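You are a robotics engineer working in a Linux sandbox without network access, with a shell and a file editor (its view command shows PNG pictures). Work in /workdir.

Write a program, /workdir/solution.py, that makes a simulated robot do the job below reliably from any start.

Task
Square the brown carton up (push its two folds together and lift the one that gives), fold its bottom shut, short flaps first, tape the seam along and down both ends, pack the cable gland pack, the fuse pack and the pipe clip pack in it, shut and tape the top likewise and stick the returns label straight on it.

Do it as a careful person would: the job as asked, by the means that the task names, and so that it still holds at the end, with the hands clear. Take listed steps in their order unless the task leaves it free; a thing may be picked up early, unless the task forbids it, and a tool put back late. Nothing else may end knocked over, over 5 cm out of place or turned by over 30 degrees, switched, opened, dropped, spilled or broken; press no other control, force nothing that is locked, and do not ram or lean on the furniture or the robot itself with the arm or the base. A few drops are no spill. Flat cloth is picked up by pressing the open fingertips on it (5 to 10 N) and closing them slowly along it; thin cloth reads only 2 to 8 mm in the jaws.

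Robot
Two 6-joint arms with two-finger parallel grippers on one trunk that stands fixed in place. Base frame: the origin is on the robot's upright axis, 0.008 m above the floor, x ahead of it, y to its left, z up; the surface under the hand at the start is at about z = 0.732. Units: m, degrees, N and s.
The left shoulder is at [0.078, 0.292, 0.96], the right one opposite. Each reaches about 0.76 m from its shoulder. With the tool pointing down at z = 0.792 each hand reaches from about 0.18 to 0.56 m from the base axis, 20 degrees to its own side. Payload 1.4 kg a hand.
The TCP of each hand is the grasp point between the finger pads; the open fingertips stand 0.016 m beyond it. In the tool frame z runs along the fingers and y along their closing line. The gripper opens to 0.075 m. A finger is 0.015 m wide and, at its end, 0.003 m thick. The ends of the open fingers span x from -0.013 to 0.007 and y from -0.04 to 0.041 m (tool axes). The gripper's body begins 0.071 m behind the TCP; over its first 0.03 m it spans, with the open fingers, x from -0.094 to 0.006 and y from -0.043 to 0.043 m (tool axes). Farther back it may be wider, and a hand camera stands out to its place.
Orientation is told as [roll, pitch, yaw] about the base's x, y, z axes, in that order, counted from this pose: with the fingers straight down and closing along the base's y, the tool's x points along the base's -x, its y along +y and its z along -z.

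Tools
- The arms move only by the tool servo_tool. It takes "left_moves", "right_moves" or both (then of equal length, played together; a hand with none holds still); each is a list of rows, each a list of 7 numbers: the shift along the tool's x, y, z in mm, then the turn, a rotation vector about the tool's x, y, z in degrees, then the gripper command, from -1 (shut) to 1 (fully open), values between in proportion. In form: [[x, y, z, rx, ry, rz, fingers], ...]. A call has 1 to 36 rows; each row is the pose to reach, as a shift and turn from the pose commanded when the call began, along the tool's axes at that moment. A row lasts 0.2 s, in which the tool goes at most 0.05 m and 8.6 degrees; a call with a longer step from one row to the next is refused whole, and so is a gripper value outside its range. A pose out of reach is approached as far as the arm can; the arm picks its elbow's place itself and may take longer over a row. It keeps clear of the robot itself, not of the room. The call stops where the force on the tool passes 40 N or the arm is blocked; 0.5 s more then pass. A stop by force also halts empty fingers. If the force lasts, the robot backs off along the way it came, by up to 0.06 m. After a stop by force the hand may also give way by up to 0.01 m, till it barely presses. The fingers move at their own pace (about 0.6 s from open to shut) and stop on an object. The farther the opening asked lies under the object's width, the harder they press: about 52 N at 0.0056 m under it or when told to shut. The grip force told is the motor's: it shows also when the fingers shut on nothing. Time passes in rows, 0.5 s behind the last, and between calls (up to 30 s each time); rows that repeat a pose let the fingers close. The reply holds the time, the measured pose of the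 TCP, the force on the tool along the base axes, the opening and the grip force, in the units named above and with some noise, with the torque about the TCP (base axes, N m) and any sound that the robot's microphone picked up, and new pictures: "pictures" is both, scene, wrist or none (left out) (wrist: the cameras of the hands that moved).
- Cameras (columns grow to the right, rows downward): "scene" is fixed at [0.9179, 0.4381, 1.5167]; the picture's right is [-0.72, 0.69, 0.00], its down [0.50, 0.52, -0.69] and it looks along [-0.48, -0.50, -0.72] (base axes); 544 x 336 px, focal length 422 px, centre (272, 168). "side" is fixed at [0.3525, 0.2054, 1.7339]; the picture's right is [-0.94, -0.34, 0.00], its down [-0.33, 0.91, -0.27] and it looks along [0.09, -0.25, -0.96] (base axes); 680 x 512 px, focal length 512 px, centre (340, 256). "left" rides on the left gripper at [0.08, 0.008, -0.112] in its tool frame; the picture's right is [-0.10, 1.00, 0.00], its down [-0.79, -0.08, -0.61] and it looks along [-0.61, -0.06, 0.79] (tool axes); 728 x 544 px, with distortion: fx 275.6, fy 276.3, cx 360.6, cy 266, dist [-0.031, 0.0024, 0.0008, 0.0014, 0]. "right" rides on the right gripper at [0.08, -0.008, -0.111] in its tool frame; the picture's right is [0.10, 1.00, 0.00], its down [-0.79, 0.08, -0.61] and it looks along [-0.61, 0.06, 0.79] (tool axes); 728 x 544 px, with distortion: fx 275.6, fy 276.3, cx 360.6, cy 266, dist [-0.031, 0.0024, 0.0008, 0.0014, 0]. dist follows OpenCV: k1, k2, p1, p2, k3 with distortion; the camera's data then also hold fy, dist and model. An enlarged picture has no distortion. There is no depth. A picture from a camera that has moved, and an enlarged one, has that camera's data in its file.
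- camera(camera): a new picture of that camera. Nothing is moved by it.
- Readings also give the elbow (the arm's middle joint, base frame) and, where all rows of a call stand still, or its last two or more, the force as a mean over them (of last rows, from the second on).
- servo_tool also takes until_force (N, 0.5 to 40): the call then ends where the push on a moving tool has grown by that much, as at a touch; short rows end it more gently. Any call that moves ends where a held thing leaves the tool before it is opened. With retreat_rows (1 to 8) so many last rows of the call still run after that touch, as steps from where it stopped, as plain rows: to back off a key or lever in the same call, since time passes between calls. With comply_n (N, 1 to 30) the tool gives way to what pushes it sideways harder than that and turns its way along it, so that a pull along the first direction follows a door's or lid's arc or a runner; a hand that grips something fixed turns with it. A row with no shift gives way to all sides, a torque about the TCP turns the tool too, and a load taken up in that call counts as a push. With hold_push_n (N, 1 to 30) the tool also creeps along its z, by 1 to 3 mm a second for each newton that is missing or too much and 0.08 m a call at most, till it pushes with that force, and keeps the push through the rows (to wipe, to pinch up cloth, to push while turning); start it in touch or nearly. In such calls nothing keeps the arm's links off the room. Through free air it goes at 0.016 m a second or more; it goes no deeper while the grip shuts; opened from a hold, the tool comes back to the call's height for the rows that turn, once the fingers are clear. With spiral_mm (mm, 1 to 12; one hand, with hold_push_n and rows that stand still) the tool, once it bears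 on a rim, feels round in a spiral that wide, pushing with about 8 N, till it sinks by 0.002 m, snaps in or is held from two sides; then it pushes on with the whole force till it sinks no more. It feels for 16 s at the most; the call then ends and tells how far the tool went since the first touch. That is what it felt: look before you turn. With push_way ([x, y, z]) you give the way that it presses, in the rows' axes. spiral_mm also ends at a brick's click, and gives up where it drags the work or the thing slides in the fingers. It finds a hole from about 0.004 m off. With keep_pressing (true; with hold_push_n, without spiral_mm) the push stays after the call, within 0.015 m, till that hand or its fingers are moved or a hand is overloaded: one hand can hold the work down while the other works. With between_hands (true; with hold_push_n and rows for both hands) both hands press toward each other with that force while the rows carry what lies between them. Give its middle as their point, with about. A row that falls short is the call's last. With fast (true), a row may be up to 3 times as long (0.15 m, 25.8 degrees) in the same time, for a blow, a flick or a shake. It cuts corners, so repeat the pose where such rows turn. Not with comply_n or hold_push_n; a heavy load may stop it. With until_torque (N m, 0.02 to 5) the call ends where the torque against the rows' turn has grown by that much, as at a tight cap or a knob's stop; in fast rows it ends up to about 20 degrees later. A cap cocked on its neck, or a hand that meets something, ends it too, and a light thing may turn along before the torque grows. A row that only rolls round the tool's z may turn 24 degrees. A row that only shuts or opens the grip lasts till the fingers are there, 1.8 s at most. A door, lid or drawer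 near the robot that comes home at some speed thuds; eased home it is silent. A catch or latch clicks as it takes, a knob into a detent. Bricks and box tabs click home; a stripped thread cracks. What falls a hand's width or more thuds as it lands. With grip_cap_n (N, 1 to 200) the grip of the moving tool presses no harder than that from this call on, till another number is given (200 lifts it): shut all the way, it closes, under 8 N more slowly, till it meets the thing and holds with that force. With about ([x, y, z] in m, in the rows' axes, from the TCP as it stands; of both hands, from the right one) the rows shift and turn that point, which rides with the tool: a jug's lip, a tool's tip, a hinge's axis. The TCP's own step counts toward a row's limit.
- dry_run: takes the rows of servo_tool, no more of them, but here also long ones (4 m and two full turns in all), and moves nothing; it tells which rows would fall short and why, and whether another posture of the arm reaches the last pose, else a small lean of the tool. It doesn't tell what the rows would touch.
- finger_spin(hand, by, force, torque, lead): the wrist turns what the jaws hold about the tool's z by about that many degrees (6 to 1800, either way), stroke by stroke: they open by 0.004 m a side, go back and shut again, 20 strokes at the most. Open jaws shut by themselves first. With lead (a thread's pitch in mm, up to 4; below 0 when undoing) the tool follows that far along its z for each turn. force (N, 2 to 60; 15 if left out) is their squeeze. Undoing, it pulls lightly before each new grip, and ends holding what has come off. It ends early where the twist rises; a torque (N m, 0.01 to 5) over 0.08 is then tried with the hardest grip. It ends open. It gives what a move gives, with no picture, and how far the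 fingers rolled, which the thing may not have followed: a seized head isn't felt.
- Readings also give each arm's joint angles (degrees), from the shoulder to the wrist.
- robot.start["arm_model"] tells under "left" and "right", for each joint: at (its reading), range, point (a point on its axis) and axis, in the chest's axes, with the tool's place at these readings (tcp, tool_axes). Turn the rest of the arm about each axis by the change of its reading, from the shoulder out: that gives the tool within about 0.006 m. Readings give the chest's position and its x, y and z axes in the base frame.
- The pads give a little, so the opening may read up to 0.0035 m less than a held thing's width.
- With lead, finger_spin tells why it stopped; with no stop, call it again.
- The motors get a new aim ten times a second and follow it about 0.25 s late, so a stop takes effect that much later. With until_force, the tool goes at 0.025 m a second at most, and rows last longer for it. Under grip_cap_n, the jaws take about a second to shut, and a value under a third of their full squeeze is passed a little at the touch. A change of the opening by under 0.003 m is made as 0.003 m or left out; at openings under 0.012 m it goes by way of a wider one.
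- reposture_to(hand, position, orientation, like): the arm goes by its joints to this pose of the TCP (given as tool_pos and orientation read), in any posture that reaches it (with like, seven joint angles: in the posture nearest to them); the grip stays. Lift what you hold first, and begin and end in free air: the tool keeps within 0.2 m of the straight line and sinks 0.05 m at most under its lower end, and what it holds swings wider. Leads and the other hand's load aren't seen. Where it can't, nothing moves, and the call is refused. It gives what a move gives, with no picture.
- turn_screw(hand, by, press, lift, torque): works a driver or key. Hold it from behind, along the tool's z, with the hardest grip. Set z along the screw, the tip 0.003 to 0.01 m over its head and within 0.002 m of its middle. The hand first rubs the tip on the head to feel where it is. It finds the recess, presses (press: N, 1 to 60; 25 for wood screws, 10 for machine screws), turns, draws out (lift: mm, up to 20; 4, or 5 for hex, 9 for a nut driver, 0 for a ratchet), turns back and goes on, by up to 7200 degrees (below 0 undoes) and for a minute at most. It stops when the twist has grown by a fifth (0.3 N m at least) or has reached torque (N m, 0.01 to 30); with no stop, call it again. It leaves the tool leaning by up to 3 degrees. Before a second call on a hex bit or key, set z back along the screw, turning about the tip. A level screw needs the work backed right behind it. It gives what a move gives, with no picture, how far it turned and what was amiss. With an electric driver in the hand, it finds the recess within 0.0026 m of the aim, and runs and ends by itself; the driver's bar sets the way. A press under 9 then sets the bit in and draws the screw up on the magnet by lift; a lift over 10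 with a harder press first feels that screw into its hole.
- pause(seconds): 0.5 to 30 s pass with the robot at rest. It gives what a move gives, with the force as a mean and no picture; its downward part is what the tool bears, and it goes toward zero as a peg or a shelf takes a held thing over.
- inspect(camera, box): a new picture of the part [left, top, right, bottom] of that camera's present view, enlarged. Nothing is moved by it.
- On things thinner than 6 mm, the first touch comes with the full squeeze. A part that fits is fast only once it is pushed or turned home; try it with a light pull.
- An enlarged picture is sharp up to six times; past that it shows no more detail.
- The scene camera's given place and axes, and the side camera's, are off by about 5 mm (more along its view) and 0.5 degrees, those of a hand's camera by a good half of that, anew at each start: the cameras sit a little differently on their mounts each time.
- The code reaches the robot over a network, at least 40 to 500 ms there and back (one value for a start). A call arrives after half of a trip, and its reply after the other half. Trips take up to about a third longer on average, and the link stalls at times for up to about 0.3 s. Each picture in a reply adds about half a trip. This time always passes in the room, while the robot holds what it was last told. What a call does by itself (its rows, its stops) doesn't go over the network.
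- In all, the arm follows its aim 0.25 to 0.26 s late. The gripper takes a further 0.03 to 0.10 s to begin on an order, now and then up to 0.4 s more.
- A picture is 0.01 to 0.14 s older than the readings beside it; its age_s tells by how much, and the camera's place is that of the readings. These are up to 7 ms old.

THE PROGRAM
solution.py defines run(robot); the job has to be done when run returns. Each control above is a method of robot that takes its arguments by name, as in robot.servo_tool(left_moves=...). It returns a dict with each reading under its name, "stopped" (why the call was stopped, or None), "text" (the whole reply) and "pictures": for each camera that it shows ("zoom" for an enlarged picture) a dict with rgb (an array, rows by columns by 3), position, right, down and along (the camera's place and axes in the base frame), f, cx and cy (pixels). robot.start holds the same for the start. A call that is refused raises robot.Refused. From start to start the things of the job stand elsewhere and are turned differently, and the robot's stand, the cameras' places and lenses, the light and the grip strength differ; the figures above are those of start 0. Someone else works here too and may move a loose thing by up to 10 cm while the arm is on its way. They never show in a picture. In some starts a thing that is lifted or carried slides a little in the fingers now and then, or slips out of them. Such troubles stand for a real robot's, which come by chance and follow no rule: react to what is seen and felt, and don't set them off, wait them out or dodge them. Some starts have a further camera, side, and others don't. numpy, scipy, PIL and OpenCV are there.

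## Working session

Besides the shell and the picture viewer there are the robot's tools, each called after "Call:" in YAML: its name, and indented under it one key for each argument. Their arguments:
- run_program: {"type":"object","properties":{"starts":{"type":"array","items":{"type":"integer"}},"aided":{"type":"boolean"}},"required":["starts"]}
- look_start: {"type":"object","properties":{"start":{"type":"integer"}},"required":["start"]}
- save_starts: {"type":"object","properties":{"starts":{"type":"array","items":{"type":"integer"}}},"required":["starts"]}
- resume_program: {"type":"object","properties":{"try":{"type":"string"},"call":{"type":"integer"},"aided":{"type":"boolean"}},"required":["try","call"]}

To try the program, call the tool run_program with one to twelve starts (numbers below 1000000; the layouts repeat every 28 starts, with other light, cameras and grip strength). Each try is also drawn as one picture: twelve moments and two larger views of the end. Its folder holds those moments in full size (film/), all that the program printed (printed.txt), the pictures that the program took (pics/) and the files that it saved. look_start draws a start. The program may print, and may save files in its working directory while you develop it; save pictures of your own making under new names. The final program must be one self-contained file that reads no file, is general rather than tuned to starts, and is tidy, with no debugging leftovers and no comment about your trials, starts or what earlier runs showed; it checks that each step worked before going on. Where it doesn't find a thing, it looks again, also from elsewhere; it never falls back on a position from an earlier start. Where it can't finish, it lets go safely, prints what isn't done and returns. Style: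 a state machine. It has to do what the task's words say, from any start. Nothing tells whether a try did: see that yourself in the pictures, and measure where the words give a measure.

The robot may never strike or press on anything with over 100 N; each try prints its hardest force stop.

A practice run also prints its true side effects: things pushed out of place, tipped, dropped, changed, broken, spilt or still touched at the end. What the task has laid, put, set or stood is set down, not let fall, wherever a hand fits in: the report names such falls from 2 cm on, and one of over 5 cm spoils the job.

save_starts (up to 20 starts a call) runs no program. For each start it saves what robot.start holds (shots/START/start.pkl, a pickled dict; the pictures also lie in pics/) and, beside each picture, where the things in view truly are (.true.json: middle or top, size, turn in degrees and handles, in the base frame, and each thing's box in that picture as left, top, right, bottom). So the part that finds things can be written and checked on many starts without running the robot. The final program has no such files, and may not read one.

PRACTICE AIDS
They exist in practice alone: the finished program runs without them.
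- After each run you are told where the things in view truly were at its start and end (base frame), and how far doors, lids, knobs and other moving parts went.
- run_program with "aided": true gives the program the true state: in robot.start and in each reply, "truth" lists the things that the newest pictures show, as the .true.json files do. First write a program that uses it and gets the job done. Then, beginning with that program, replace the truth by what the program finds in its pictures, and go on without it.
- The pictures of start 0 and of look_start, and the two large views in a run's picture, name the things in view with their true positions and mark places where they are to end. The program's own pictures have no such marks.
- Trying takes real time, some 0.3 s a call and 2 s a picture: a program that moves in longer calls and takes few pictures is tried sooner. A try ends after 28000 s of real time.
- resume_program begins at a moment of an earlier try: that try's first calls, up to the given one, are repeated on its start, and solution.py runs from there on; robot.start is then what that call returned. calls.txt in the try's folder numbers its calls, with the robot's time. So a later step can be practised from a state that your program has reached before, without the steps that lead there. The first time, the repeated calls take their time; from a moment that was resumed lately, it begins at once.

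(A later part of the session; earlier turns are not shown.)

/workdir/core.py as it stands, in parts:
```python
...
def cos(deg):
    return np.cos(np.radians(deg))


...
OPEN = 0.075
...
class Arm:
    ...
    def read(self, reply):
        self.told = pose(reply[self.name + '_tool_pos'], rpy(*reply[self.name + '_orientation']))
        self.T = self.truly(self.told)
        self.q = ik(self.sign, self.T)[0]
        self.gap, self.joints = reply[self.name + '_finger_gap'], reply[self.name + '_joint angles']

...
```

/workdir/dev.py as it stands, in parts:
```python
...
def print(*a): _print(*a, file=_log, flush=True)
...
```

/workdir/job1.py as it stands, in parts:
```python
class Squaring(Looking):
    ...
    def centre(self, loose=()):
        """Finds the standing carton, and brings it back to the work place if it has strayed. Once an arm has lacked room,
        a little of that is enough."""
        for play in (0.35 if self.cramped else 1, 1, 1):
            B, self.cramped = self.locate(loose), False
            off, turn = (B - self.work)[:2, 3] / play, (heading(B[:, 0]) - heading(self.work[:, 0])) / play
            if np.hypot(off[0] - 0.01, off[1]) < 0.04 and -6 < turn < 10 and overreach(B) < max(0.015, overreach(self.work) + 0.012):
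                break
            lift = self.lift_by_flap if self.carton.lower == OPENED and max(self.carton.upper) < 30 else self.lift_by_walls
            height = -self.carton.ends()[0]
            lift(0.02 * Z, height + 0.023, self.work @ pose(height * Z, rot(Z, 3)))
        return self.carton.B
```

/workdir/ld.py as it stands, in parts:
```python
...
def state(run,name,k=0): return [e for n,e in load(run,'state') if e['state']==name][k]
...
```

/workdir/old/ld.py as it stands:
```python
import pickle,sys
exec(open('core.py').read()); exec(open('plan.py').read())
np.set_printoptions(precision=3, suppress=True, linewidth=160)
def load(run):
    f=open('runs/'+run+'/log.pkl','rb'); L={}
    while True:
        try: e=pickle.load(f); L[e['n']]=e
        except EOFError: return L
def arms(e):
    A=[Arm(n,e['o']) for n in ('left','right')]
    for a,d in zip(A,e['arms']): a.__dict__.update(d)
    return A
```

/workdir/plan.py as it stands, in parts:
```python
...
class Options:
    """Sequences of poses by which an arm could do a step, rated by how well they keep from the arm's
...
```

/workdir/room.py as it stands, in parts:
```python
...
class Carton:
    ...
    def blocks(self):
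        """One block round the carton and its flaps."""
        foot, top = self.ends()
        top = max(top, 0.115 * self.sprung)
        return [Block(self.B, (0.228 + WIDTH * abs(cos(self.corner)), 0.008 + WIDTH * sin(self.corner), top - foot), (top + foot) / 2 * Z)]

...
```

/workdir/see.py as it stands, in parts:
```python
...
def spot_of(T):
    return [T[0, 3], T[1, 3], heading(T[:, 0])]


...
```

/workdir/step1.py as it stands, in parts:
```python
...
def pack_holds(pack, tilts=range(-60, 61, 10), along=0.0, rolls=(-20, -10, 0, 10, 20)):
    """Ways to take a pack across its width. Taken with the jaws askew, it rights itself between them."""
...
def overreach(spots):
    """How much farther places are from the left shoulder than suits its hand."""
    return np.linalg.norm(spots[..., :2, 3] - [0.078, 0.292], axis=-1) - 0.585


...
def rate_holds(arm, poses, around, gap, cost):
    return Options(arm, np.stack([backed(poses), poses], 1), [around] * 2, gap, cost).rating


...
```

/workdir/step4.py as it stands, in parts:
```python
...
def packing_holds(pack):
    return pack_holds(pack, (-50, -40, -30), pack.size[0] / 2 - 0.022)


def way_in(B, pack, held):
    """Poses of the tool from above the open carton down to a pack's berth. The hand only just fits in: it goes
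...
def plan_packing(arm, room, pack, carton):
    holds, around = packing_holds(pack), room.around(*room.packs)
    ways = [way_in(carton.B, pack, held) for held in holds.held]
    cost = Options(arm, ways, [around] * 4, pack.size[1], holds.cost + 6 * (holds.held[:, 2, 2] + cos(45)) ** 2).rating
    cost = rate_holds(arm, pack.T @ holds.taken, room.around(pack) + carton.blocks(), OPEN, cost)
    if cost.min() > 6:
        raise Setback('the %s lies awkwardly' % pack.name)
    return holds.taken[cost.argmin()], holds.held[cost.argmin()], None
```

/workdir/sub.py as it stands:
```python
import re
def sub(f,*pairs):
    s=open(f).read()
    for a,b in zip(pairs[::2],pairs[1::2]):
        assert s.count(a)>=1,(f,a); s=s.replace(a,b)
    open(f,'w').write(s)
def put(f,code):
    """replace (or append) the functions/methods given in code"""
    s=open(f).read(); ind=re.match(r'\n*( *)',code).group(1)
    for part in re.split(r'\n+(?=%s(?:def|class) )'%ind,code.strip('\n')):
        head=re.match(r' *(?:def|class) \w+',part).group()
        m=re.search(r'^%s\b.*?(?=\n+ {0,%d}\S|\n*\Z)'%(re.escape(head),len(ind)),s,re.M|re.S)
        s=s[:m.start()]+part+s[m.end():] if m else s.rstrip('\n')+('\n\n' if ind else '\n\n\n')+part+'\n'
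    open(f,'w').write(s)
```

```bash
cd /workdir && python3 - <<'EOF'
from sub import *
sub('step4.py',
"""    return pack_holds(pack, (-50, -40, -30), pack.size[0] / 2 - 0.022)
""",
"""    \"\"\"The flattest of these reaches farthest, but brushes a flap.\"\"\"
    holds = pack_holds(pack, (-54, -50, -40, -30), pack.size[0] / 2 - 0.022)
    upright = -holds.held[:, 2, 2]
    return holds._replace(cost=holds.cost + 6 * (upright - cos(45)) ** 2 + 1.5 * (upright < cos(52)))
""",
"holds.cost + 6 * (holds.held[:, 2, 2] + cos(45)) ** 2).rating", "holds.cost).rating")
sub('job1.py',"overreach(B) < max(0.015, overreach(self.work) + 0.012)","overreach(B) < max(0.003, overreach(self.work)) + 0.012 * play")
EOF
grep -n "packing_holds" *.py | grep -v "^old\|^t503\|^solution"; python3 dry.py 188_start503 take_pack#3; ./da all 2>&1 | tail -45
```

```text
step4.py:18:def packing_holds(pack):
step4.py:43:    holds, around = packing_holds(pack), room.around(*room.packs)
take_pack SETBACK the fuse pack lies awkwardly fetch>plan_packing 1s asidef2
0 ;1 ;2 ;3 ;4 ;5 ;6 ;7 ;8 st0:6.3 ;9 ;10 ;11 ;12 ;13 ;14 ;15 ;16 ;17 st0:3.0 ;18 ;19 ;20 ;21 ;22 ;23 ;24 ;25 ;26 ;27 slide1 ;31 ;55 slide1 ;57 ;66 ;69 st0:3.6 asidep2;71 st0:4.5 ;90 st0:5.0 st1:3.4;290 ;294 ;304 st0:3.2 ;
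```

```bash
cd /workdir && cat > t503.py <<'EOF'
exec(open('ld.py').read())
for k in (0,1,2,3,4,5):
  e=state('188_start503','take_pack',k)
  job=e['job']; arm=job.left; room=job.room; carton=job.carton
  pack=room.packs[min(k,2)]
  holds, around = packing_holds(pack), room.around(*room.packs)
  ways = [way_in(carton.B, pack, held) for held in holds.held]
  cost = Options(arm, ways, [around] * 4, pack.size[1], holds.cost).rating
  try: c2 = rate_holds(arm, pack.T @ holds.taken, room.around(pack) + carton.blocks(), OPEN, cost)
  except Setback as s: c2=np.array([99])
  print(k,pack.name,np.round(spot_of(pack.T),3),cost.min().round(2),c2.min().round(2), holds.cost[c2.argmin()].round(2))
EOF
python3 t503.py
```

```text
0 cable gland pack [ 0.62   0.281 29.9  ] 1.75 2.11 1.02
1 pipe clip pack [  0.569   0.124 107.788] 2.0 2.45 1.02
2 fuse pack [  0.578   0.36  -59.417] 2.82 3.83 1.02
3 fuse pack [  0.598   0.242 -30.292] 3.49 6.57 2.75
4 fuse pack [ 0.599  0.241 15.028] 3.5 6.58 2.75
5 fuse pack [  0.597   0.223 -14.217] 3.51 6.6 2.75
```

```bash
cd /workdir && grep -n "plan_packing" *.py | grep -v "^t503\|^solution"; tail -22 step4.py
```

```text
job4.py:32:            plan_packing(arm, room, pack, self.carton)
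job4.py:35:        self.fetch(arm, pack, lambda: plan_packing(arm, room, pack, self.carton))
step4.py:42:def plan_packing(arm, room, pack, carton):
    across, lean, height = BERTHS[pack.name]
    facing, tilt = rot(Z, heading(-held[:, 0])), np.degrees(np.arccos(-held[2, 2]))
    corners = cuboid(pack.size, pack.middle)
    outline = np.vstack([corners, app(held, [(-0.096, 0, -0.05), (0.099, 0, -0.134)])])

    def tool(least_tilt, up):
        R = rot(X, lean) @ rot(Y, min(0, tilt - least_tilt)) @ facing
        along = outline @ R[0]
        return pose((0.002 - (along.max() + along.min()) / 2, across - min(up, 0.045) * sin(lean),
                     FLOOR + height + up - (corners @ R[2]).min()), R) @ held

    return B @ [tool(60, 0.19 - height), tool(53, 0.11 - height), tool(42, 0.045), tool(40, 0)]


def plan_packing(arm, room, pack, carton):
    holds, around = packing_holds(pack), room.around(*room.packs)
    ways = [way_in(carton.B, pack, held) for held in holds.held]
    cost = Options(arm, ways, [around] * 4, pack.size[1], holds.cost).rating
    cost = rate_holds(arm, pack.T @ holds.taken, room.around(pack) + carton.blocks(), OPEN, cost)
    if cost.min() > 6:
        raise Setback('the %s lies awkwardly' % pack.name)
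    return holds.taken[cost.argmin()], holds.held[cost.argmin()], None
```

```bash
cd /workdir && python3 - <<'EOF'
from sub import *
sub('step4.py',"def plan_packing(arm, room, pack, carton):","def plan_packing(arm, room, pack, carton, worst=9):","if cost.min() > 6:","if cost.min() > worst:")
sub('job4.py',"            plan_packing(arm, room, pack, self.carton)\n","            plan_packing(arm, room, pack, self.carton, 6)\n")
EOF
python3 dry.py 188_start503 take_pack#3; python3 mk.py
```

```text
check_label ok 3s asidef2
```

Call:
run_program:
  starts: [500,503,505,506,507,508,509,510]
  aided: true

```text
start 500: the program ran to its end; ended at 1078 s after 748 calls; force stops 0; side effects: none; picture: runs/189_start500/film.png
truly, at the start (base frame, m): cable gland pack middle [0.33, 0.02, 0.754], turned 42.0 degrees; brown carton inside top [0.343, -0.231, 0.812], turned -105.0 degrees; fuse pack middle [0.451, -0.008, 0.744], turned -155.0 degrees; pipe clip pack middle [0.535, 0.15, 0.753], turned 135.0 degrees; returns label middle [0.63, -0.014, 0.809], turned -109.0 degrees; brown carton front bottom flap middle [0.301, -0.219, 0.736], turned to 0.0 degrees (shut 90.0, open 0.0); brown carton left bottom flap middle [0.313, -0.186, 0.742], turned to 0.0 degrees (shut 90.0, open 0.0); brown carton left wall middle [0.396, -0.208, 0.742], turned to 2.0 degrees (shut 90.0, open 0.0); brown carton back bottom flap middle [0.262, -0.364, 0.745], turned to 0.0 degrees (shut 90.0, open 0.0); brown carton back wall middle [0.348, -0.387, 0.745], turned to 178.0 degrees (shut 90.0, open 0.0); brown carton left top flap middle [0.478, -0.23, 0.742], turned to 0.0 degrees (shut 90.0, open 0.0); brown carton front top flap middle [0.473, -0.265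, 0.736], turned to 0.0 degrees (shut 90.0, open 0.0); brown carton back top flap middle [0.434, -0.41, 0.745], turned to 0.0 degrees (shut 90.0, open 0.0); blue tape gun middle [0.403, -0.612, 0.763], turned -20.0 degrees
truly, at the end (base frame, m): brown carton middle [0.477, -0.063, 0.786], turned -45.0 degrees; cable gland pack middle [0.484, -0.126, 0.761], turned 130.0 degrees; brown carton inside top [0.422, -0.117, 0.742], turned -45.0 degrees; fuse pack middle [0.459, -0.154, 0.79], turned 135.0 degrees; pipe clip pack middle [0.435, -0.175, 0.76], turned 139.0 degrees; returns label middle [0.452, -0.096, 0.839], turned -134.0 degrees; brown carton back top flap middle [0.399, -0.148, 0.837], turned to 90.2 degrees (shut 90.0, open 0.0); brown carton back wall middle [0.372, -0.175, 0.786], turned to 92.1 degrees (shut 90.0, open 0.0); brown carton right top flap middle [0.476, -0.172, 0.833], turned to 89.9 degrees (shut 90.0, open 0.0); brown carton left top flap middle [0.373, -0.066, 0.833], turned to 89.9 degrees (shut 90.0, open 0.0); brown carton front top flap middle [0.45, -0.09, 0.837], turned to 90.1 degrees (shut 90.0, open 0.0); brown carton right wall middle [0.503, -0.198, 0.786], turned to 87.9 degrees (shut 90.0, open 0.0); brown carton back bottom flap middle [0.399, -0.148, 0.736], turned to 90.0 degrees (shut 90.0, open 0.0); brown carton left wall middle [0.345, -0.04, 0.786], turned to 87.9 degrees (shut 90.0, open 0.0); brown carton left bottom flap middle [0.373, -0.066, 0.739], turned to 89.7 degrees (shut 90.0, open 0.0); brown carton front bottom flap middle [0.45, -0.09, 0.736], turned to 90.0 degrees (shut 90.0, open 0.0)
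truly, parts that move: brown carton front bottom flap turns from 90 (shut) to 0 (open) degrees: 0 at the start, -0.4 to 90.3 on the way, 90 at the end; brown carton left bottom flap turns from 90 (shut) to 0 (open) degrees: 0 at the start, 0 to 113.4 on the way, 89.7 at the end; brown carton left wall turns from 90 (shut) to 0 (open) degrees: 2 at the start, 2 to 135 on the way, 87.9 at the end; brown carton back bottom flap turns from 90 (shut) to 0 (open) degrees: 0 at the start, -11.6 to 90.3 on the way, 90 at the end; brown carton back wall turns from 90 (shut) to 0 (open) degrees: 178 at the start, 45 to 178 on the way, 92.1 at the end; brown carton left top flap turns from 90 (shut) to 0 (open) degrees: 0 at the start, 0 to 115.4 on the way, 89.9 at the end; brown carton front top flap turns from 90 (shut) to 0 (open) degrees: 0 at the start, -8.4 to 90.1 on the way, 90.1 at the end; brown carton back top flap turns from 90 (shut) to 0 (open) degrees: 0 at the start, -0.3 to 90.4 on the way, 90.2 at the end

start 503: the program ran to its end; ended at 1449 s after 1117 calls; force stops 0; side effects: none; picture: runs/189_start503/film.png
truly, at the start (base frame, m): brown carton middle [0.542, -0.238, 0.745], turned -95.0 degrees; cable gland pack middle [0.532, -0.008, 0.763], turned -179.0 degrees; brown carton inside top [0.498, -0.233, 0.822], turned -95.0 degrees; fuse pack middle [0.696, 0.016, 0.753], turned 58.0 degrees; pipe clip pack middle [0.721, 0.153, 0.762], turned 104.0 degrees; returns label middle [0.78, -0.043, 0.818], turned -106.0 degrees; brown carton front bottom flap middle [0.454, -0.229, 0.745], turned to 0.0 degrees (shut 90.0, open 0.0); brown carton left bottom flap middle [0.461, -0.194, 0.752], turned to 0.0 degrees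 (shut 90.0, open 0.0); brown carton back bottom flap middle [0.439, -0.378, 0.754], turned to 0.0 degrees (shut 90.0, open 0.0); brown carton left wall middle [0.545, -0.203, 0.752], turned to 2.0 degrees (shut 90.0, open 0.0); brown carton back wall middle [0.528, -0.387, 0.754], turned to 178.0 degrees (shut 90.0, open 0.0); brown carton left top flap middle [0.63, -0.211, 0.752], turned to 0.0 degrees (shut 90.0, open 0.0); brown carton front top flap middle [0.631, -0.246, 0.745], turned to 0.0 degrees (shut 90.0, open 0.0); brown carton back top flap middle [0.616, -0.395, 0.754], turned to 0.0 degrees (shut 90.0, open 0.0)
truly, at the end (base frame, m): brown carton middle [0.573, -0.03, 0.796], turned -38.0 degrees; cable gland pack middle [0.593, -0.088, 0.77], turned 141.0 degrees; brown carton inside top [0.526, -0.09, 0.751], turned -38.0 degrees; fuse pack middle [0.574, -0.13, 0.8], turned 142.0 degrees; pipe clip pack middle [0.556, -0.152, 0.769], turned 142.0 degrees; returns label middle [0.551, -0.066, 0.848], turned -128.0 degrees; brown carton back top flap middle [0.505, -0.123, 0.846], turned to 90.2 degrees (shut 90.0, open 0.0); brown carton back wall middle [0.482, -0.153, 0.796], turned to 91.7 degrees (shut 90.0, open 0.0); brown carton left top flap middle [0.47, -0.045, 0.842], turned to 90.0 degrees (shut 90.0, open 0.0); brown carton right top flap middle [0.585, -0.138, 0.842], turned to 90.0 degrees (shut 90.0, open 0.0); brown carton left wall middle [0.439, -0.023, 0.796], turned to 88.3 degrees (shut 90.0, open 0.0); brown carton front top flap middle [0.549, -0.06, 0.846], turned to 90.3 degrees (shut 90.0, open 0.0); brown carton back bottom flap middle [0.505, -0.123, 0.745], turned to 90.0 degrees (shut 90.0, open 0.0); brown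 carton left bottom flap middle [0.47, -0.045, 0.749], turned to 89.7 degrees (shut 90.0, open 0.0); brown carton right wall middle [0.616, -0.16, 0.796], turned to 88.3 degrees (shut 90.0, open 0.0)
truly, parts that move: brown carton front bottom flap turns from 90 (shut) to 0 (open) degrees: 0 at the start, -3.8 to 90.3 on the way, 90 at the end; brown carton left bottom flap turns from 90 (shut) to 0 (open) degrees: 0 at the start, 0 to 114.2 on the way, 89.7 at the end; brown carton back bottom flap turns from 90 (shut) to 0 (open) degrees: 0 at the start, -7.9 to 90.3 on the way, 90 at the end; brown carton left wall turns from 90 (shut) to 0 (open) degrees: 2 at the start, 2 to 135 on the way, 88.3 at the end; brown carton back wall turns from 90 (shut) to 0 (open) degrees: 178 at the start, 45 to 178 on the way, 91.7 at the end; brown carton left top flap turns from 90 (shut) to 0 (open) degrees: 0 at the start, 0 to 115.4 on the way, 90 at the end; brown carton front top flap turns from 90 (shut) to 0 (open) degrees: 0 at the start, -8.8 to 90.3 on the way, 90.3 at the end; brown carton back top flap turns from 90 (shut) to 0 (open) degrees: 0 at the start, -1.5 to 90.3 on the way, 90.2 at the end

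start 505: the program ran to its end; ended at 1154 s after 874 calls; force stops 0; side effects: none; picture: runs/189_start505/film.png
truly, at the start (base frame, m): brown carton middle [0.519, -0.1, 0.741], turned -66.0 degrees; cable gland pack middle [0.437, 0.109, 0.759], turned -149.0 degrees; brown carton inside top [0.478, -0.118, 0.817], turned -66.0 degrees; fuse pack middle [0.676, 0.097, 0.749], turned 1.0 degrees; pipe clip pack middle [0.403, 0.278, 0.758], turned -82.0 degrees; returns label middle [0.557, 0.235, 0.814], turned -76.0 degrees; brown carton left bottom flap middle [0.427, -0.102, 0.747], turned to 0.0 degrees (shut 90.0, open 0.0); brown carton front bottom flap middle [0.437, -0.135, 0.741], turned to 0.0 degrees (shut 90.0, open 0.0); brown carton left wall middle [0.505, -0.068, 0.747], turned to 2.0 degrees (shut 90.0, open 0.0); label feeder middle [0.583, 0.241, 0.776], turned -76.0 degrees; brown carton back bottom flap middle [0.498, -0.273, 0.75], turned to 0.0 degrees (shut 90.0, open 0.0); brown carton left top flap middle [0.583, -0.034, 0.747], turned to 0.0 degrees (shut 90.0, open 0.0); brown carton right bottom flap middle [0.515, -0.303, 0.743], turned to -0.0 degrees (shut 90.0, open 0.0); brown carton back wall middle [0.579, -0.237, 0.75], turned to 178.0 degrees (shut 90.0, open 0.0); brown carton front top flap middle [0.6, -0.064, 0.741], turned to 0.0 degrees (shut 90.0, open 0.0); brown carton right wall middle [0.593, -0.27, 0.743], turned to 2.0 degrees (shut 90.0, open 0.0)
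truly, at the end (base frame, m): brown carton middle [0.535, -0.021, 0.791], turned -41.0 degrees; cable gland pack middle [0.545, -0.078, 0.766], turned 137.0 degrees; brown carton inside top [0.484, -0.078, 0.747], turned -41.0 degrees; fuse pack middle [0.526, -0.112, 0.795], turned -43.0 degrees; pipe clip pack middle [0.499, -0.135, 0.765], turned -38.0 degrees; returns label middle [0.512, -0.055, 0.844], turned -132.0 degrees; brown carton back top flap middle [0.462, -0.111, 0.842], turned to 90.2 degrees (shut 90.0, open 0.0); brown carton back wall middle [0.437, -0.139, 0.791], turned to 92.0 degrees (shut 90.0, open 0.0); brown carton right top flap middle [0.54, -0.13, 0.838], turned to 90.0 degrees (shut 90.0, open 0.0); brown carton left top flap middle [0.431, -0.03, 0.838], turned to 90.0 degrees (shut 90.0, open 0.0); brown carton front top flap middle [0.51, -0.05, 0.842], turned to 90.3 degrees (shut 90.0, open 0.0); brown carton back bottom flap middle [0.462, -0.111, 0.741], turned to 90.0 degrees (shut 90.0, open 0.0); brown carton left wall middle [0.402, -0.006, 0.791], turned to 88.0 degrees (shut 90.0, open 0.0); brown carton right wall middle [0.57, -0.154, 0.791], turned to 88.0 degrees (shut 90.0, open 0.0); label feeder middle [0.583, 0.241, 0.776], turned -76.0 degrees; brown carton left bottom flap middle [0.431, -0.03, 0.744], turned to 89.7 degrees (shut 90.0, open 0.0)
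truly, parts that move: brown carton left bottom flap turns from 90 (shut) to 0 (open) degrees: 0 at the start, 0 to 112.5 on the way, 89.7 at the end; brown carton front bottom flap turns from 90 (shut) to 0 (open) degrees: 0 at the start, -3.5 to 90.3 on the way, 90 at the end; brown carton left wall turns from 90 (shut) to 0 (open) degrees: 2 at the start, 2 to 135 on the way, 88 at the end; brown carton back bottom flap turns from 90 (shut) to 0 (open) degrees: 0 at the start, -7.8 to 90.3 on the way, 90 at the end; brown carton left top flap turns from 90 (shut) to 0 (open) degrees: 0 at the start, 0 to 115.1 on the way, 90 at the end; brown carton right bottom flap turns from 90 (shut) to 0 (open) degrees: -0 at the start, -0 to 117 on the way, 89.7 at the end; brown carton back wall turns from 90 (shut) to 0 (open) degrees: 178 at the start, 45 to 178 on the way, 92 at the end; brown carton front top flap turns from 90 (shut) to 0 (open) degrees: 0 at the start, -9.1 to 90.3 on the way, 90.3 at the end

start 506: the program ran to its end; ended at 1069 s after 696 calls; force stops 1, the hardest at 45 N; side effects: none; picture: runs/189_start506/film.png
truly, at the start (base frame, m): brown carton middle [0.43, -0.155, 0.747], turned -107.0 degrees; cable gland pack middle [0.368, 0.135, 0.766], turned -97.0 degrees; brown carton inside top [0.387, -0.142, 0.824], turned -107.0 degrees; fuse pack middle [0.414, 0.031, 0.756], turned 171.0 degrees; pipe clip pack middle [0.374, 0.286, 0.765], turned -104.0 degrees; returns label middle [0.582, 0.178, 0.821], turned -85.0 degrees; brown carton left bottom flap middle [0.359, -0.096, 0.754], turned to 0.0 degrees (shut 90.0, open 0.0); brown carton front bottom flap middle [0.345, -0.129, 0.747], turned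 to 0.0 degrees (shut 90.0, open 0.0); brown carton left wall middle [0.44, -0.122, 0.754], turned to 2.0 degrees (shut 90.0, open 0.0); brown carton back bottom flap middle [0.3, -0.272, 0.756], turned to 0.0 degrees (shut 90.0, open 0.0); brown carton back wall middle [0.385, -0.298, 0.756], turned to 178.0 degrees (shut 90.0, open 0.0); brown carton left top flap middle [0.521, -0.147, 0.754], turned to 0.0 degrees (shut 90.0, open 0.0); brown carton front top flap middle [0.514, -0.182, 0.747], turned to 0.0 degrees (shut 90.0, open 0.0); brown carton back top flap middle [0.469, -0.325, 0.756], turned to 0.0 degrees (shut 90.0, open 0.0)
truly, at the end (base frame, m): brown carton middle [0.487, -0.031, 0.798], turned -43.0 degrees; cable gland pack middle [0.493, -0.086, 0.773], turned -47.0 degrees; brown carton inside top [0.435, -0.087, 0.753], turned -43.0 degrees; fuse pack middle [0.475, -0.121, 0.802], turned 138.0 degrees; pipe clip pack middle [0.45, -0.144, 0.772], turned 141.0 degrees; returns label middle [0.582, 0.178, 0.821], turned -85.0 degrees; blue tape gun middle [0.524, -0.324, 0.773], turned -107.0 degrees; brown carton back wall middle [0.386, -0.147, 0.798], turned to 91.9 degrees (shut 90.0, open 0.0)
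truly, parts that move: brown carton left bottom flap turns from 90 (shut) to 0 (open) degrees: 0 at the start, 0 to 112.1 on the way, 89.7 at the end; brown carton front bottom flap turns from 90 (shut) to 0 (open) degrees: 0 at the start, -5.2 to 90.3 on the way, 90 at the end; brown carton left wall turns from 90 (shut) to 0 (open) degrees: 2 at the start, 2 to 135 on the way, 88.1 at the end; brown carton back bottom flap turns from 90 (shut) to 0 (open) degrees: 0 at the start, -7.5 to 90.3 on the way, 90 at the end; brown carton back wall turns from 90 (shut) to 0 (open) degrees: 178 at the start, 45 to 178 on the way, 91.9 at the end; brown carton left top flap turns from 90 (shut) to 0 (open) degrees: 0 at the start, 0 to 116.8 on the way, 88.5 at the end; brown carton front top flap turns from 90 (shut) to 0 (open) degrees: 0 at the start, -9 to 90.3 on the way, 52.5 at the end; brown carton back top flap turns from 90 (shut) to 0 (open) degrees: 0 at the start, -0.2 to 90.3 on the way, 52.9 at the end

start 507: the program ran to its end; ended at 1214 s after 753 calls; force stops 0; side effects: none; picture: runs/189_start507/film.png
truly, at the start (base frame, m): brown carton middle [0.524, -0.245, 0.733], turned -118.0 degrees; cable gland pack middle [0.476, 0.131, 0.751], turned 18.0 degrees; brown carton inside top [0.484, -0.224, 0.81], turned -118.0 degrees; fuse pack middle [0.309, -0.086, 0.741], turned -89.0 degrees; pipe clip pack middle [0.457, 0.026, 0.75], turned -88.0 degrees; returns label middle [0.585, 0.075, 0.807], turned -93.0 degrees; brown carton back bottom flap middle [0.376, -0.337, 0.742], turned to 0.0 degrees (shut 90.0, open 0.0); brown carton back wall middle [0.454, -0.378, 0.742], turned to 178.0 degrees (shut 90.0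, open 0.0); brown carton front bottom flap middle [0.445, -0.204, 0.733], turned to 0.0 degrees (shut 90.0, open 0.0); brown carton left bottom flap middle [0.465, -0.174, 0.74], turned to 0.0 degrees (shut 90.0, open 0.0); brown carton left wall middle [0.54, -0.214, 0.74], turned to 2.0 degrees (shut 90.0, open 0.0); brown carton back top flap middle [0.533, -0.419, 0.742], turned to 0.0 degrees (shut 90.0, open 0.0); brown carton front top flap middle [0.603, -0.286, 0.733], turned to 0.0 degrees (shut 90.0, open 0.0); brown carton left top flap middle [0.615, -0.253, 0.74], turned to 0.0 degrees (shut 90.0, open 0.0); blue tape gun middle [0.452, -0.626, 0.76], turned 7.0 degrees
truly, at the end (base frame, m): brown carton middle [0.492, -0.046, 0.784], turned -43.0 degrees; cable gland pack middle [0.503, -0.107, 0.758], turned -47.0 degrees; brown carton inside top [0.44, -0.103, 0.739], turned -43.0 degrees; fuse pack middle [0.479, -0.138, 0.788], turned -45.0 degrees; pipe clip pack middle [0.458, -0.161, 0.757], turned -42.0 degrees; returns label middle [0.468, -0.082, 0.836], turned -132.0 degrees; brown carton back top flap middle [0.418, -0.135, 0.834], turned to 90.2 degrees (shut 90.0, open 0.0); brown carton back wall middle [0.392, -0.163, 0.784], turned to 92.1 degrees (shut 90.0, open 0.0); brown carton right top flap middle [0.495, -0.155, 0.831], turned to 90.0 degrees (shut 90.0, open 0.0); brown carton left top flap middle [0.389, -0.053, 0.831], turned to 90.0 degrees (shut 90.0, open 0.0); brown carton front top flap middle [0.466, -0.074, 0.834], turned to 90.3 degrees (shut 90.0, open 0.0); brown carton right wall middle [0.524, -0.18, 0.784], turned to 87.9 degrees (shut 90.0, open 0.0); brown carton back bottom flap middle [0.418, -0.135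, 0.733], turned to 90.0 degrees (shut 90.0, open 0.0); brown carton left wall middle [0.36, -0.029, 0.784], turned to 87.9 degrees (shut 90.0, open 0.0); brown carton left bottom flap middle [0.389, -0.053, 0.737], turned to 89.7 degrees (shut 90.0, open 0.0); brown carton front bottom flap middle [0.466, -0.074, 0.733], turned to 90.0 degrees (shut 90.0, open 0.0)
truly, parts that move: brown carton back bottom flap turns from 90 (shut) to 0 (open) degrees: 0 at the start, -13.7 to 90.3 on the way, 90 at the end; brown carton back wall turns from 90 (shut) to 0 (open) degrees: 178 at the start, 45 to 178 on the way, 92.1 at the end; brown carton front bottom flap turns from 90 (shut) to 0 (open) degrees: 0 at the start, -2.9 to 90.3 on the way, 90 at the end; brown carton left bottom flap turns from 90 (shut) to 0 (open) degrees: 0 at the start, 0 to 113.5 on the way, 89.7 at the end; brown carton left wall turns from 90 (shut) to 0 (open) degrees: 2 at the start, 2 to 135 on the way, 87.9 at the end; brown carton back top flap turns from 90 (shut) to 0 (open) degrees: 0 at the start, -0.8 to 90.3 on the way, 90.2 at the end; brown carton front top flap turns from 90 (shut) to 0 (open) degrees: 0 at the start, -7.8 to 90.3 on the way, 90.3 at the end; brown carton left top flap turns from 90 (shut) to 0 (open) degrees: 0 at the start, 0 to 112.5 on the way, 90 at the end

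start 508: the program ran to its end; ended at 1243 s after 781 calls; force stops 0; side effects: none; picture: runs/189_start508/film.png
truly, at the start (base frame, m): brown carton middle [0.506, -0.135, 0.741], turned -99.0 degrees; cable gland pack middle [0.426, 0.119, 0.76], turned -104.0 degrees; brown carton inside top [0.462, -0.129, 0.818], turned -99.0 degrees; fuse pack middle [0.558, 0.279, 0.75], turned 93.0 degrees; pipe clip pack middle [0.435, 0.22, 0.759], turned 162.0 degrees; returns label middle [0.623, 0.134, 0.815], turned -97.0 degrees; brown carton front bottom flap middle [0.418, -0.122, 0.741], turned to 0.0 degrees (shut 90.0, open 0.0); brown carton left bottom flap middle [0.427, -0.088, 0.748], turned to 0.0 degrees (shut 90.0, open 0.0); brown carton back bottom flap middle [0.395, -0.27, 0.75], turned to 0.0 degrees (shut 90.0, open 0.0); brown carton right bottom flap middle [0.394, -0.305, 0.744], turned to -0.0 degrees (shut 90.0, open 0.0); brown carton left wall middle [0.511, -0.101, 0.748], turned to 2.0 degrees (shut 90.0, open 0.0); brown carton back wall middle [0.483, -0.283, 0.75], turned to 178.0 degrees (shut 90.0, open 0.0); label feeder middle [0.648, 0.131, 0.777], turned -97.0 degrees; brown carton right wall middle [0.478, -0.318, 0.744], turned to 2.0 degrees (shut 90.0, open 0.0); brown carton left top flap middle [0.595, -0.113, 0.748], turned to 0.0 degrees (shut 90.0, open 0.0); brown carton front top flap middle [0.594, -0.149, 0.741], turned to 0.0 degrees (shut 90.0, open 0.0)
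truly, at the end (base frame, m): brown carton middle [0.489, -0.035, 0.792], turned -42.0 degrees; cable gland pack middle [0.497, -0.091, 0.767], turned -49.0 degrees; brown carton inside top [0.437, -0.091, 0.747], turned -42.0 degrees; fuse pack middle [0.478, -0.128, 0.796], turned 137.0 degrees; pipe clip pack middle [0.455, -0.151, 0.766], turned 141.0 degrees; returns label middle [0.458, -0.066, 0.845], turned -133.0 degrees; brown carton back top flap middle [0.415, -0.123, 0.843], turned to 90.2 degrees (shut 90.0, open 0.0); brown carton back wall middle [0.389, -0.152, 0.792], turned to 92.1 degrees (shut 90.0, open 0.0); brown carton right top flap middle [0.492, -0.144, 0.839], turned to 90.0 degrees (shut 90.0, open 0.0); brown carton left top flap middle [0.385, -0.042, 0.839], turned to 90.0 degrees (shut 90.0, open 0.0); brown carton front top flap middle [0.463, -0.063, 0.842], turned to 90.3 degrees (shut 90.0, open 0.0); brown carton right wall middle [0.521, -0.168, 0.792], turned to 87.9 degrees (shut 90.0, open 0.0); brown carton back bottom flap middle [0.415, -0.123, 0.741], turned to 90.0 degrees (shut 90.0, open 0.0); brown carton left wall middle [0.356, -0.018, 0.792], turned to 87.9 degrees (shut 90.0, open 0.0); brown carton left bottom flap middle [0.385, -0.042, 0.745], turned to 89.7 degrees (shut 90.0, open 0.0); brown carton front bottom flap middle [0.463, -0.063, 0.741], turned to 90.0 degrees (shut 90.0, open 0.0)
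truly, parts that move: brown carton front bottom flap turns from 90 (shut) to 0 (open) degrees: 0 at the start, 0 to 90.3 on the way, 90 at the end; brown carton left bottom flap turns from 90 (shut) to 0 (open) degrees: 0 at the start, 0 to 111.6 on the way, 89.7 at the end; brown carton back bottom flap turns from 90 (shut) to 0 (open) degrees: 0 at the start, -7.8 to 90.3 on the way, 90 at the end; brown carton right bottom flap turns from 90 (shut) to 0 (open) degrees: -0 at the start, -0 to 113.9 on the way, 89.7 at the end; brown carton left wall turns from 90 (shut) to 0 (open) degrees: 2 at the start, 2 to 135 on the way, 87.9 at the end; brown carton back wall turns from 90 (shut) to 0 (open) degrees: 178 at the start, 45 to 178 on the way, 92.1 at the end; brown carton right wall turns from 90 (shut) to 0 (open) degrees: 2 at the start, 2 to 135 on the way, 87.9 at the end; brown carton left top flap turns from 90 (shut) to 0 (open) degrees: 0 at the start, 0 to 117.5 on the way, 90 at the end

start 509: the program ran to its end; ended at 1237 s after 723 calls; force stops 0; side effects: none; picture: runs/189_start509/film.png
truly, at the start (base frame, m): brown carton middle [0.491, -0.109, 0.734], turned -91.0 degrees; cable gland pack middle [0.472, 0.134, 0.752], turned -115.0 degrees; brown carton inside top [0.446, -0.108, 0.811], turned -91.0 degrees; fuse pack middle [0.538, 0.291, 0.742], turned -139.0 degrees; pipe clip pack middle [0.41, 0.299, 0.751], turned 146.0 degrees; returns label middle [0.645, 0.103, 0.807], turned -100.0 degrees; brown carton front bottom flap middle [0.402, -0.107, 0.734], turned to 0.0 degrees (shut 90.0, open 0.0); brown carton left bottom flap middle [0.406, -0.072, 0.741], turned to 0.0 degrees (shut 90.0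, open 0.0); brown carton back bottom flap middle [0.399, -0.257, 0.743], turned to 0.0 degrees (shut 90.0, open 0.0); brown carton right bottom flap middle [0.402, -0.292, 0.737], turned to -0.0 degrees (shut 90.0, open 0.0); brown carton left wall middle [0.491, -0.073, 0.741], turned to 2.0 degrees (shut 90.0, open 0.0); brown carton back wall middle [0.488, -0.258, 0.743], turned to 178.0 degrees (shut 90.0, open 0.0); brown carton right wall middle [0.487, -0.294, 0.737], turned to 2.0 degrees (shut 90.0, open 0.0); brown carton left top flap middle [0.576, -0.075, 0.741], turned to 0.0 degrees (shut 90.0, open 0.0); brown carton front top flap middle [0.579, -0.11, 0.734], turned to 0.0 degrees (shut 90.0, open 0.0); brown carton back top flap middle [0.577, -0.26, 0.743], turned to 0.0 degrees (shut 90.0, open 0.0)
truly, at the end (base frame, m): brown carton middle [0.504, -0.031, 0.785], turned -43.0 degrees; cable gland pack middle [0.512, -0.091, 0.759], turned -44.0 degrees; brown carton inside top [0.451, -0.087, 0.74], turned -43.0 degrees; fuse pack middle [0.492, -0.124, 0.789], turned 135.0 degrees; pipe clip pack middle [0.461, -0.139, 0.758], turned 137.0 degrees; returns label middle [0.48, -0.063, 0.837], turned -133.0 degrees; brown carton back top flap middle [0.429, -0.119, 0.835], turned to 90.2 degrees (shut 90.0, open 0.0); brown carton back wall middle [0.402, -0.146, 0.785], turned to 92.1 degrees (shut 90.0, open 0.0); brown carton right top flap middle [0.506, -0.14, 0.831], turned to 90.0 degrees (shut 90.0, open 0.0); brown carton left top flap middle [0.401, -0.037, 0.831], turned to 90.0 degrees (shut 90.0, open 0.0); brown carton front top flap middle [0.478, -0.059, 0.835], turned to 90.3 degrees (shut 90.0, open 0.0); brown carton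 right wall middle [0.534, -0.166, 0.785], turned to 87.9 degrees (shut 90.0, open 0.0); brown carton back bottom flap middle [0.429, -0.119, 0.734], turned to 90.0 degrees (shut 90.0, open 0.0); brown carton left wall middle [0.372, -0.012, 0.785], turned to 87.9 degrees (shut 90.0, open 0.0); brown carton left bottom flap middle [0.401, -0.037, 0.738], turned to 89.7 degrees (shut 90.0, open 0.0); brown carton front bottom flap middle [0.478, -0.059, 0.734], turned to 90.0 degrees (shut 90.0, open 0.0)
truly, parts that move: brown carton front bottom flap turns from 90 (shut) to 0 (open) degrees: 0 at the start, -2.9 to 90.3 on the way, 90 at the end; brown carton left bottom flap turns from 90 (shut) to 0 (open) degrees: 0 at the start, 0 to 116.3 on the way, 89.7 at the end; brown carton back bottom flap turns from 90 (shut) to 0 (open) degrees: 0 at the start, -15 to 90.3 on the way, 90 at the end; brown carton right bottom flap turns from 90 (shut) to 0 (open) degrees: -0 at the start, -0 to 114.5 on the way, 89.7 at the end; brown carton left wall turns from 90 (shut) to 0 (open) degrees: 2 at the start, 2 to 135 on the way, 87.9 at the end; brown carton back wall turns from 90 (shut) to 0 (open) degrees: 178 at the start, 45 to 178 on the way, 92.1 at the end; brown carton right wall turns from 90 (shut) to 0 (open) degrees: 2 at the start, 2 to 135 on the way, 87.9 at the end; brown carton left top flap turns from 90 (shut) to 0 (open) degrees: 0 at the start, 0 to 115.4 on the way, 90 at the end

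start 510: the program ran to its end; ended at 1051 s after 751 calls; force stops 0; side effects: none; picture: runs/189_start510/film.png
truly, at the start (base frame, m): brown carton middle [0.503, -0.051, 0.734], turned -94.0 degrees; cable gland pack middle [0.375, 0.173, 0.753], turned -36.0 degrees; brown carton inside top [0.458, -0.047, 0.811], turned -94.0 degrees; fuse pack middle [0.494, 0.211, 0.743], turned -42.0 degrees; pipe clip pack middle [0.522, 0.359, 0.752], turned -63.0 degrees; returns label middle [0.668, 0.221, 0.808], turned -63.0 degrees; brown carton front bottom flap middle [0.414, -0.044, 0.734], turned to 0.0 degrees (shut 90.0, open 0.0); brown carton left bottom flap middle [0.421, -0.009, 0.741], turned to 0.0 degrees (shut 90.0, open 0.0); brown carton back bottom flap middle [0.403, -0.193, 0.744], turned to 0.0 degrees (shut 90.0, open 0.0); brown carton right bottom flap middle [0.404, -0.229, 0.737], turned to -0.0 degrees (shut 90.0, open 0.0); brown carton left wall middle [0.506, -0.016, 0.741], turned to 2.0 degrees (shut 90.0, open 0.0); brown carton back wall middle [0.491, -0.2, 0.744], turned to 178.0 degrees (shut 90.0, open 0.0); brown carton right wall middle [0.488, -0.236, 0.737], turned to 2.0 degrees (shut 90.0, open 0.0); brown carton left top flap middle [0.59, -0.022, 0.741], turned to 0.0 degrees (shut 90.0, open 0.0); brown carton front top flap middle [0.591, -0.058, 0.734], turned to 0.0 degrees (shut 90.0, open 0.0); brown carton back top flap middle [0.58, -0.207, 0.744], turned to 0.0 degrees (shut 90.0, open 0.0)
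truly, at the end (base frame, m): brown carton middle [0.525, -0.022, 0.785], turned -41.0 degrees; cable gland pack middle [0.536, -0.079, 0.76], turned -47.0 degrees; brown carton inside top [0.474, -0.08, 0.74], turned -41.0 degrees; fuse pack middle [0.515, -0.113, 0.789], turned -43.0 degrees; pipe clip pack middle [0.488, -0.132, 0.759], turned -39.0 degrees; returns label middle [0.497, -0.052, 0.838], turned -131.0 degrees; brown carton back top flap middle [0.453, -0.112, 0.836], turned to 90.2 degrees (shut 90.0, open 0.0); brown carton back wall middle [0.428, -0.141, 0.785], turned to 92.0 degrees (shut 90.0, open 0.0); brown carton right top flap middle [0.531, -0.131, 0.832], turned to 90.0 degrees (shut 90.0, open 0.0); brown carton left top flap middle [0.421, -0.032, 0.832], turned to 90.0 degrees (shut 90.0, open 0.0); brown carton front top flap middle [0.5, -0.051, 0.836], turned to 90.3 degrees (shut 90.0, open 0.0); brown carton back bottom flap middle [0.453, -0.112, 0.734], turned to 90.0 degrees (shut 90.0, open 0.0); brown carton right wall middle [0.56, -0.155, 0.785], turned to 88.0 degrees (shut 90.0, open 0.0); brown carton left wall middle [0.392, -0.008, 0.785], turned to 88.0 degrees (shut 90.0, open 0.0); brown carton left bottom flap middle [0.421, -0.032, 0.738], turned to 89.7 degrees (shut 90.0, open 0.0); brown carton front bottom flap middle [0.5, -0.051, 0.734], turned to 90.0 degrees (shut 90.0, open 0.0)
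truly, parts that move: brown carton front bottom flap turns from 90 (shut) to 0 (open) degrees: 0 at the start, -2.4 to 90.3 on the way, 90 at the end; brown carton left bottom flap turns from 90 (shut) to 0 (open) degrees: 0 at the start, 0 to 112.6 on the way, 89.7 at the end; brown carton back bottom flap turns from 90 (shut) to 0 (open) degrees: 0 at the start, -7 to 90.3 on the way, 90 at the end; brown carton right bottom flap turns from 90 (shut) to 0 (open) degrees: -0 at the start, -0 to 116.4 on the way, 89.7 at the end; brown carton left wall turns from 90 (shut) to 0 (open) degrees: 2 at the start, 2 to 135 on the way, 88 at the end; brown carton back wall turns from 90 (shut) to 0 (open) degrees: 178 at the start, 45 to 178 on the way, 92 at the end; brown carton right wall turns from 90 (shut) to 0 (open) degrees: 2 at the start, 2 to 135 on the way, 88 at the end; brown carton left top flap turns from 90 (shut) to 0 (open) degrees: 0 at the start, 0 to 118.7 on the way, 90 at the end
```

```bash
cd /workdir && ./sm 189; ./lt 189_506 70
```

```text
500: END in check_label@738 748 1408s (0 events)
503: arrange@54 !SETBACK 229 the fuse pack cannot be taken [arrange, put_aside, fetch] | arrange@238 !STOP 334 row 7 (left hand): the held thing left the tool | !SETBACK 335 an arm has been stopped [arrange, put_aside, put, travel, go, move, play, play] | fold_short_flaps@452 !SETBACK 475 a short flap does not follow [fold_short_flaps] | END in check_label@1107 1117 1763s (6 events)
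505: park_gun@349 !STOP 350 row 35 (right hand): the held thing left the tool | !SETBACK 351 an arm has been stopped [park_gun, put, travel, go, move, play, play] | stow_pack@522 !STOP 524 row 5 (left hand): the held thing left the tool | !SETBACK 525 an arm has been stopped [stow_pack, travel, go, move, play, play] | END in check_label@864 874 1491s (4 events)
506: start_tape@607 !STOP 608 row 30 (right hand): the force on the tool passed its limit at 45 N (the readings are from after the stop) | !SOUND 608 [thud] | !SETBACK 609 an arm has been stopped [start_tape, travel, go, move, play, play] | !RECOVER 637 Setback(the tape gun is not to be seen) [come_away, come_away, set_right, seek] | END in start_tape@607 696 1410s (6 events)
507: END in check_label@743 753 1573s (0 events)
508: square@91 !reach 119 right [-19.  50.  57.  89.  41. -30.] | return_gun@691 !STOP 700 row 7 (right hand): the held thing left the tool | !SETBACK 701 an arm has been stopped [return_gun, put, travel, go, move, play, play] | END in check_label@771 781 1602s (3 events)
509: END in check_label@713 723 1588s (0 events)
510: END in check_label@741 751 1399s (0 events)
= 0 survey 0s @408,-226,752 y-107 t0
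  1 travel r 301,-256,1020 e -2,1,-2 F -1,-0,1 # @408,-226,752 y-107 t0 
  2 travel l 303,254,1022 e -1,-3,0 F -0,0,3 # @408,-226,752 y-107 t0 
= 6 measure 8s @408,-226,752 y-107 t0
  9 travel l 314,-75,928 e 2,-1,2 F 0,-1,-1 # @408,-226,752 y-107 t0 
  11 travel l 396,-90,961 e -1,-0,1 F 0,0,1 # @408,-226,752 y-107 t0 
  13 travel l 383,-43,918 e -1,0,-2 F 1,0,1 # @408,-226,752 y-107 t0 
  15 travel l 276,-62,892 e 1,1,0 F 1,-2,-1 # wall 2  
  17 travel l 263,-175,858 e 0,0,-0 F 0,0,-0 # wall 2  
  19 travel l 395,-101,968 e -2,1,0 F 0,0,-1 # @408,-226,752 y-107 t0 
  21 travel l 335,-197,850 e -0,-1,1 F -0,0,0 # @408,-226,752 y-107 t0 
  23 travel l 279,-125,941 e 0,-0,-2 F -1,0,1 # @408,-226,752 y-107 t0 
  25 travel l 342,-58,924 e -1,-1,-0 F 2,-2,-2 # @408,-226,752 y-107 t0 
  27 travel l 298,234,1022 e -1,-2,0 F -0,0,3 # @408,-226,752 y-107 t0 
  29 travel l 292,383,1024 e -1,-2,2 F -0,-0,2 # @408,-226,752 y-107 t0 
  31 travel r 363,-240,866 e 1,0,-2 F 0,-0,-2 # @408,-226,752 y-107 t0 
  33 travel r 329,-260,848 e -1,-0,-1 F 1,0,-1 # @408,-226,752 y-107 t0 
  35 travel r 282,-321,955 e 0,3,0 F -8,-5,6 # @408,-226,752 y-107 t0 
  37 travel r 347,-437,898 e -0,0,-1 F -0,-0,1 # @408,-226,752 y-107 t0 
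  39 travel r 424,-215,872 e 1,-0,0 F -0,0,-1 # @408,-226,752 y-107 t0 
  41 travel r 330,-229,851 e 0,0,-0 F 0,0,-0 # @408,-226,752 y-107 t0 
  43 travel r 278,-139,949 e -0,2,-1 F -0,-0,1 # @408,-226,752 y-107 t0 
  45 travel r 405,-158,852 e -1,1,1 F 0,-1,-1 # @408,-226,752 y-107 t0 
  47 travel r 298,-376,933 e 2,1,1 F -1,-0,2 # @408,-226,752 y-107 t0 
  49 travel r 299,-237,1020 e 0,-1,-2 F -0,-0,1 # @408,-226,752 y-107 t0 
  51 travel r 293,-385,1021 e 1,-0,-1 F -0,-0,1 # @408,-226,752 y-107 t0 
= 54 arrange 137s @408,-226,752 y-107 t0
~ 57 carton True 3 share 0.97 ('408,-231', -108) ('430,-155,747', -107.0)
  58 travel l 372,143,818 e -1,-0,-1 F 0,-0,-2 g 75 # @408,-226,752 y-107 t0 
  60 travel l 372,141,805 e -0,0,-1 F 0,-0,-2 g 75 # @408,-226,752 y-107 t0 
  61 fetch l 371,132,756 e -1,0,-1 F -0,-0,-1 g 75 # @408,-226,752 y-107 t0 
  62 grip l 369,133,753 e -3,1,-4 F -0,-0,-0 g 53 # @408,-226,752 y-107 t0 
  63 fetch l 369,134,778 e -2,2,-1 F -0,-0,4 g 53 # @408,-226,752 y-107 t0 
~ 64 hold ('1,-0,3', '0,0,0', '369,133,781') ('366,136,786', 0)
  65 travel l 538,358,788 e -2,-2,-0 F 0,0,-1 g 53 # @408,-226,752 y-107 t0 
~ 66 hold ('0,0,0', '0,0,0', '538,358,789') ('532,359,797', 1)
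  67 put l 542,359,776 e 2,-1,0 F -0,0,-2 g 53 # @408,-226,752 y-107 t0 
  71 put l 541,360,766 e 1,0,3 F 0,0,-3 g 53 # @408,-226,752 y-107 t0 
  72 release l 538,360,756 e -2,0,-1 F 0,0,-0 g 53 # @408,-226,752 y-107 t0 
  73 grip l 538,360,756 e -2,0,-1 F 0,0,-0 g 75 # @408,-226,752 y-107 t0 
  74 release l 528,364,816 e -2,1,-1 F -0,-0,3 g 75 # @408,-226,752 y-107 t0 
~ 77 cable gland pack True 3 share 0.64 ('536,356', 166) ('533,362,766', -14.0)
  78 travel l 409,30,809 e 2,-0,0 F 0,-0,-3 g 75 # @408,-226,752 y-107 t0 
  80 travel l 408,30,795 e 0,-1,0 F 0,0,-2 g 75 # @408,-226,752 y-107 t0 
  81 fetch l 412,32,744 e -4,2,-1 F 1,-0,-2 g 75 # @408,-226,752 y-107 t0 
  83 grip l 422,26,747 e 5,-4,2 F 0,0,-1 # @408,-226,752 y-107 t0 
  84 release l 421,26,748 e 5,-4,1 F 0,0,-0 # @408,-226,752 y-107 t0 
  85 grip l 421,27,748 e 4,-2,1 F 0,-0,-0 g 75 # @408,-226,752 y-107 t0 
  86 release l 407,31,805 e 1,-0,-1 F -0,0,3 g 75 # @408,-226,752 y-107 t0 
~ 89 fuse pack True 3 share 0.91 ('481,-11', 170) ('480,-7,756', 171.0)
  90 travel l 464,-8,807 e 3,-1,1 F 0,-0,-0 g 75 # @408,-226,752 y-107 t0 
  92 travel l 469,-9,794 e 3,-2,3 F 0,-0,-1 g 75 # @408,-226,752 y-107 t0 
  94 fetch l 483,-11,745 e -0,-1,0 F 1,-0,-1 g 75 # @408,-226,752 y-107 t0 
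  95 grip l 485,-12,745 e 3,-2,0 F 0,-0,-1 g 53 # @408,-226,752 y-107 t0 
  96 fetch l 479,-6,760 e -4,4,-7 F -1,0,4 g 53 # @408,-226,752 y-107 t0 
~ 97 hold ('-2,0,-1', '0,0,0', '478,-6,758') ('472,-3,766', 2)
  98 travel l 399,420,779 e -1,-0,1 F 1,0,-4 g 53 # @408,-226,752 y-107 t0 
~ 99 hold ('-0,0,0', '0,0,0', '399,420,779') ('392,422,787', 1)
  100 put l 398,420,765 e -2,-0,-0 F 1,0,-3 g 53 # @408,-226,752 y-107 t0 
  102 put l 400,420,752 e -0,-0,-0 F 0,0,-2 g 53 # @408,-226,752 y-107 t0 
  103 release l 399,418,748 e -2,-1,-3 F 0,0,-1 g 53 # @408,-226,752 y-107 t0 
  104 grip l 400,419,748 e -1,-1,-3 F 0,-0,-1 g 75 # @408,-226,752 y-107 t0 
  105 release l 384,429,807 e 1,-1,1 F -1,0,3 g 75 # @408,-226,752 y-107 t0 
~ 107 fuse pack True 2 share 0.65 ('398,419', 147) ('392,421,756', 151.0)
  108 travel l 405,-130,785 e -1,1,1 F 0,-0,-1 # @408,-226,752 y-107 t0 
  109 travel r 416,-332,784 e 6,-1,-0 F -0,1,-1 # @408,-226,752 y-107 t0 
  111 travel l 406,-130,785 e 0,1,2 F 0,-1,-2 # @408,-226,752 y-107 t0 
  112 travel r 416,-332,784 e 6,-1,-0 F -0,1,-1 # @408,-226,752 y-107 t0 
  113 slide l 406,-129,753 e -0,2,-1 F 1,-1,-8 | r 410,-330,753 e -1,0,-1 F -0,0,-8 # @408,-226,752 y-107 t0 
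  114 slide l 467,-72,752 e 10,8,-1 F 2,2,-6 | r 469,-268,754 e 16,12,-1 F 1,2,-5 # @458,-178,752 y-110 t0 
```

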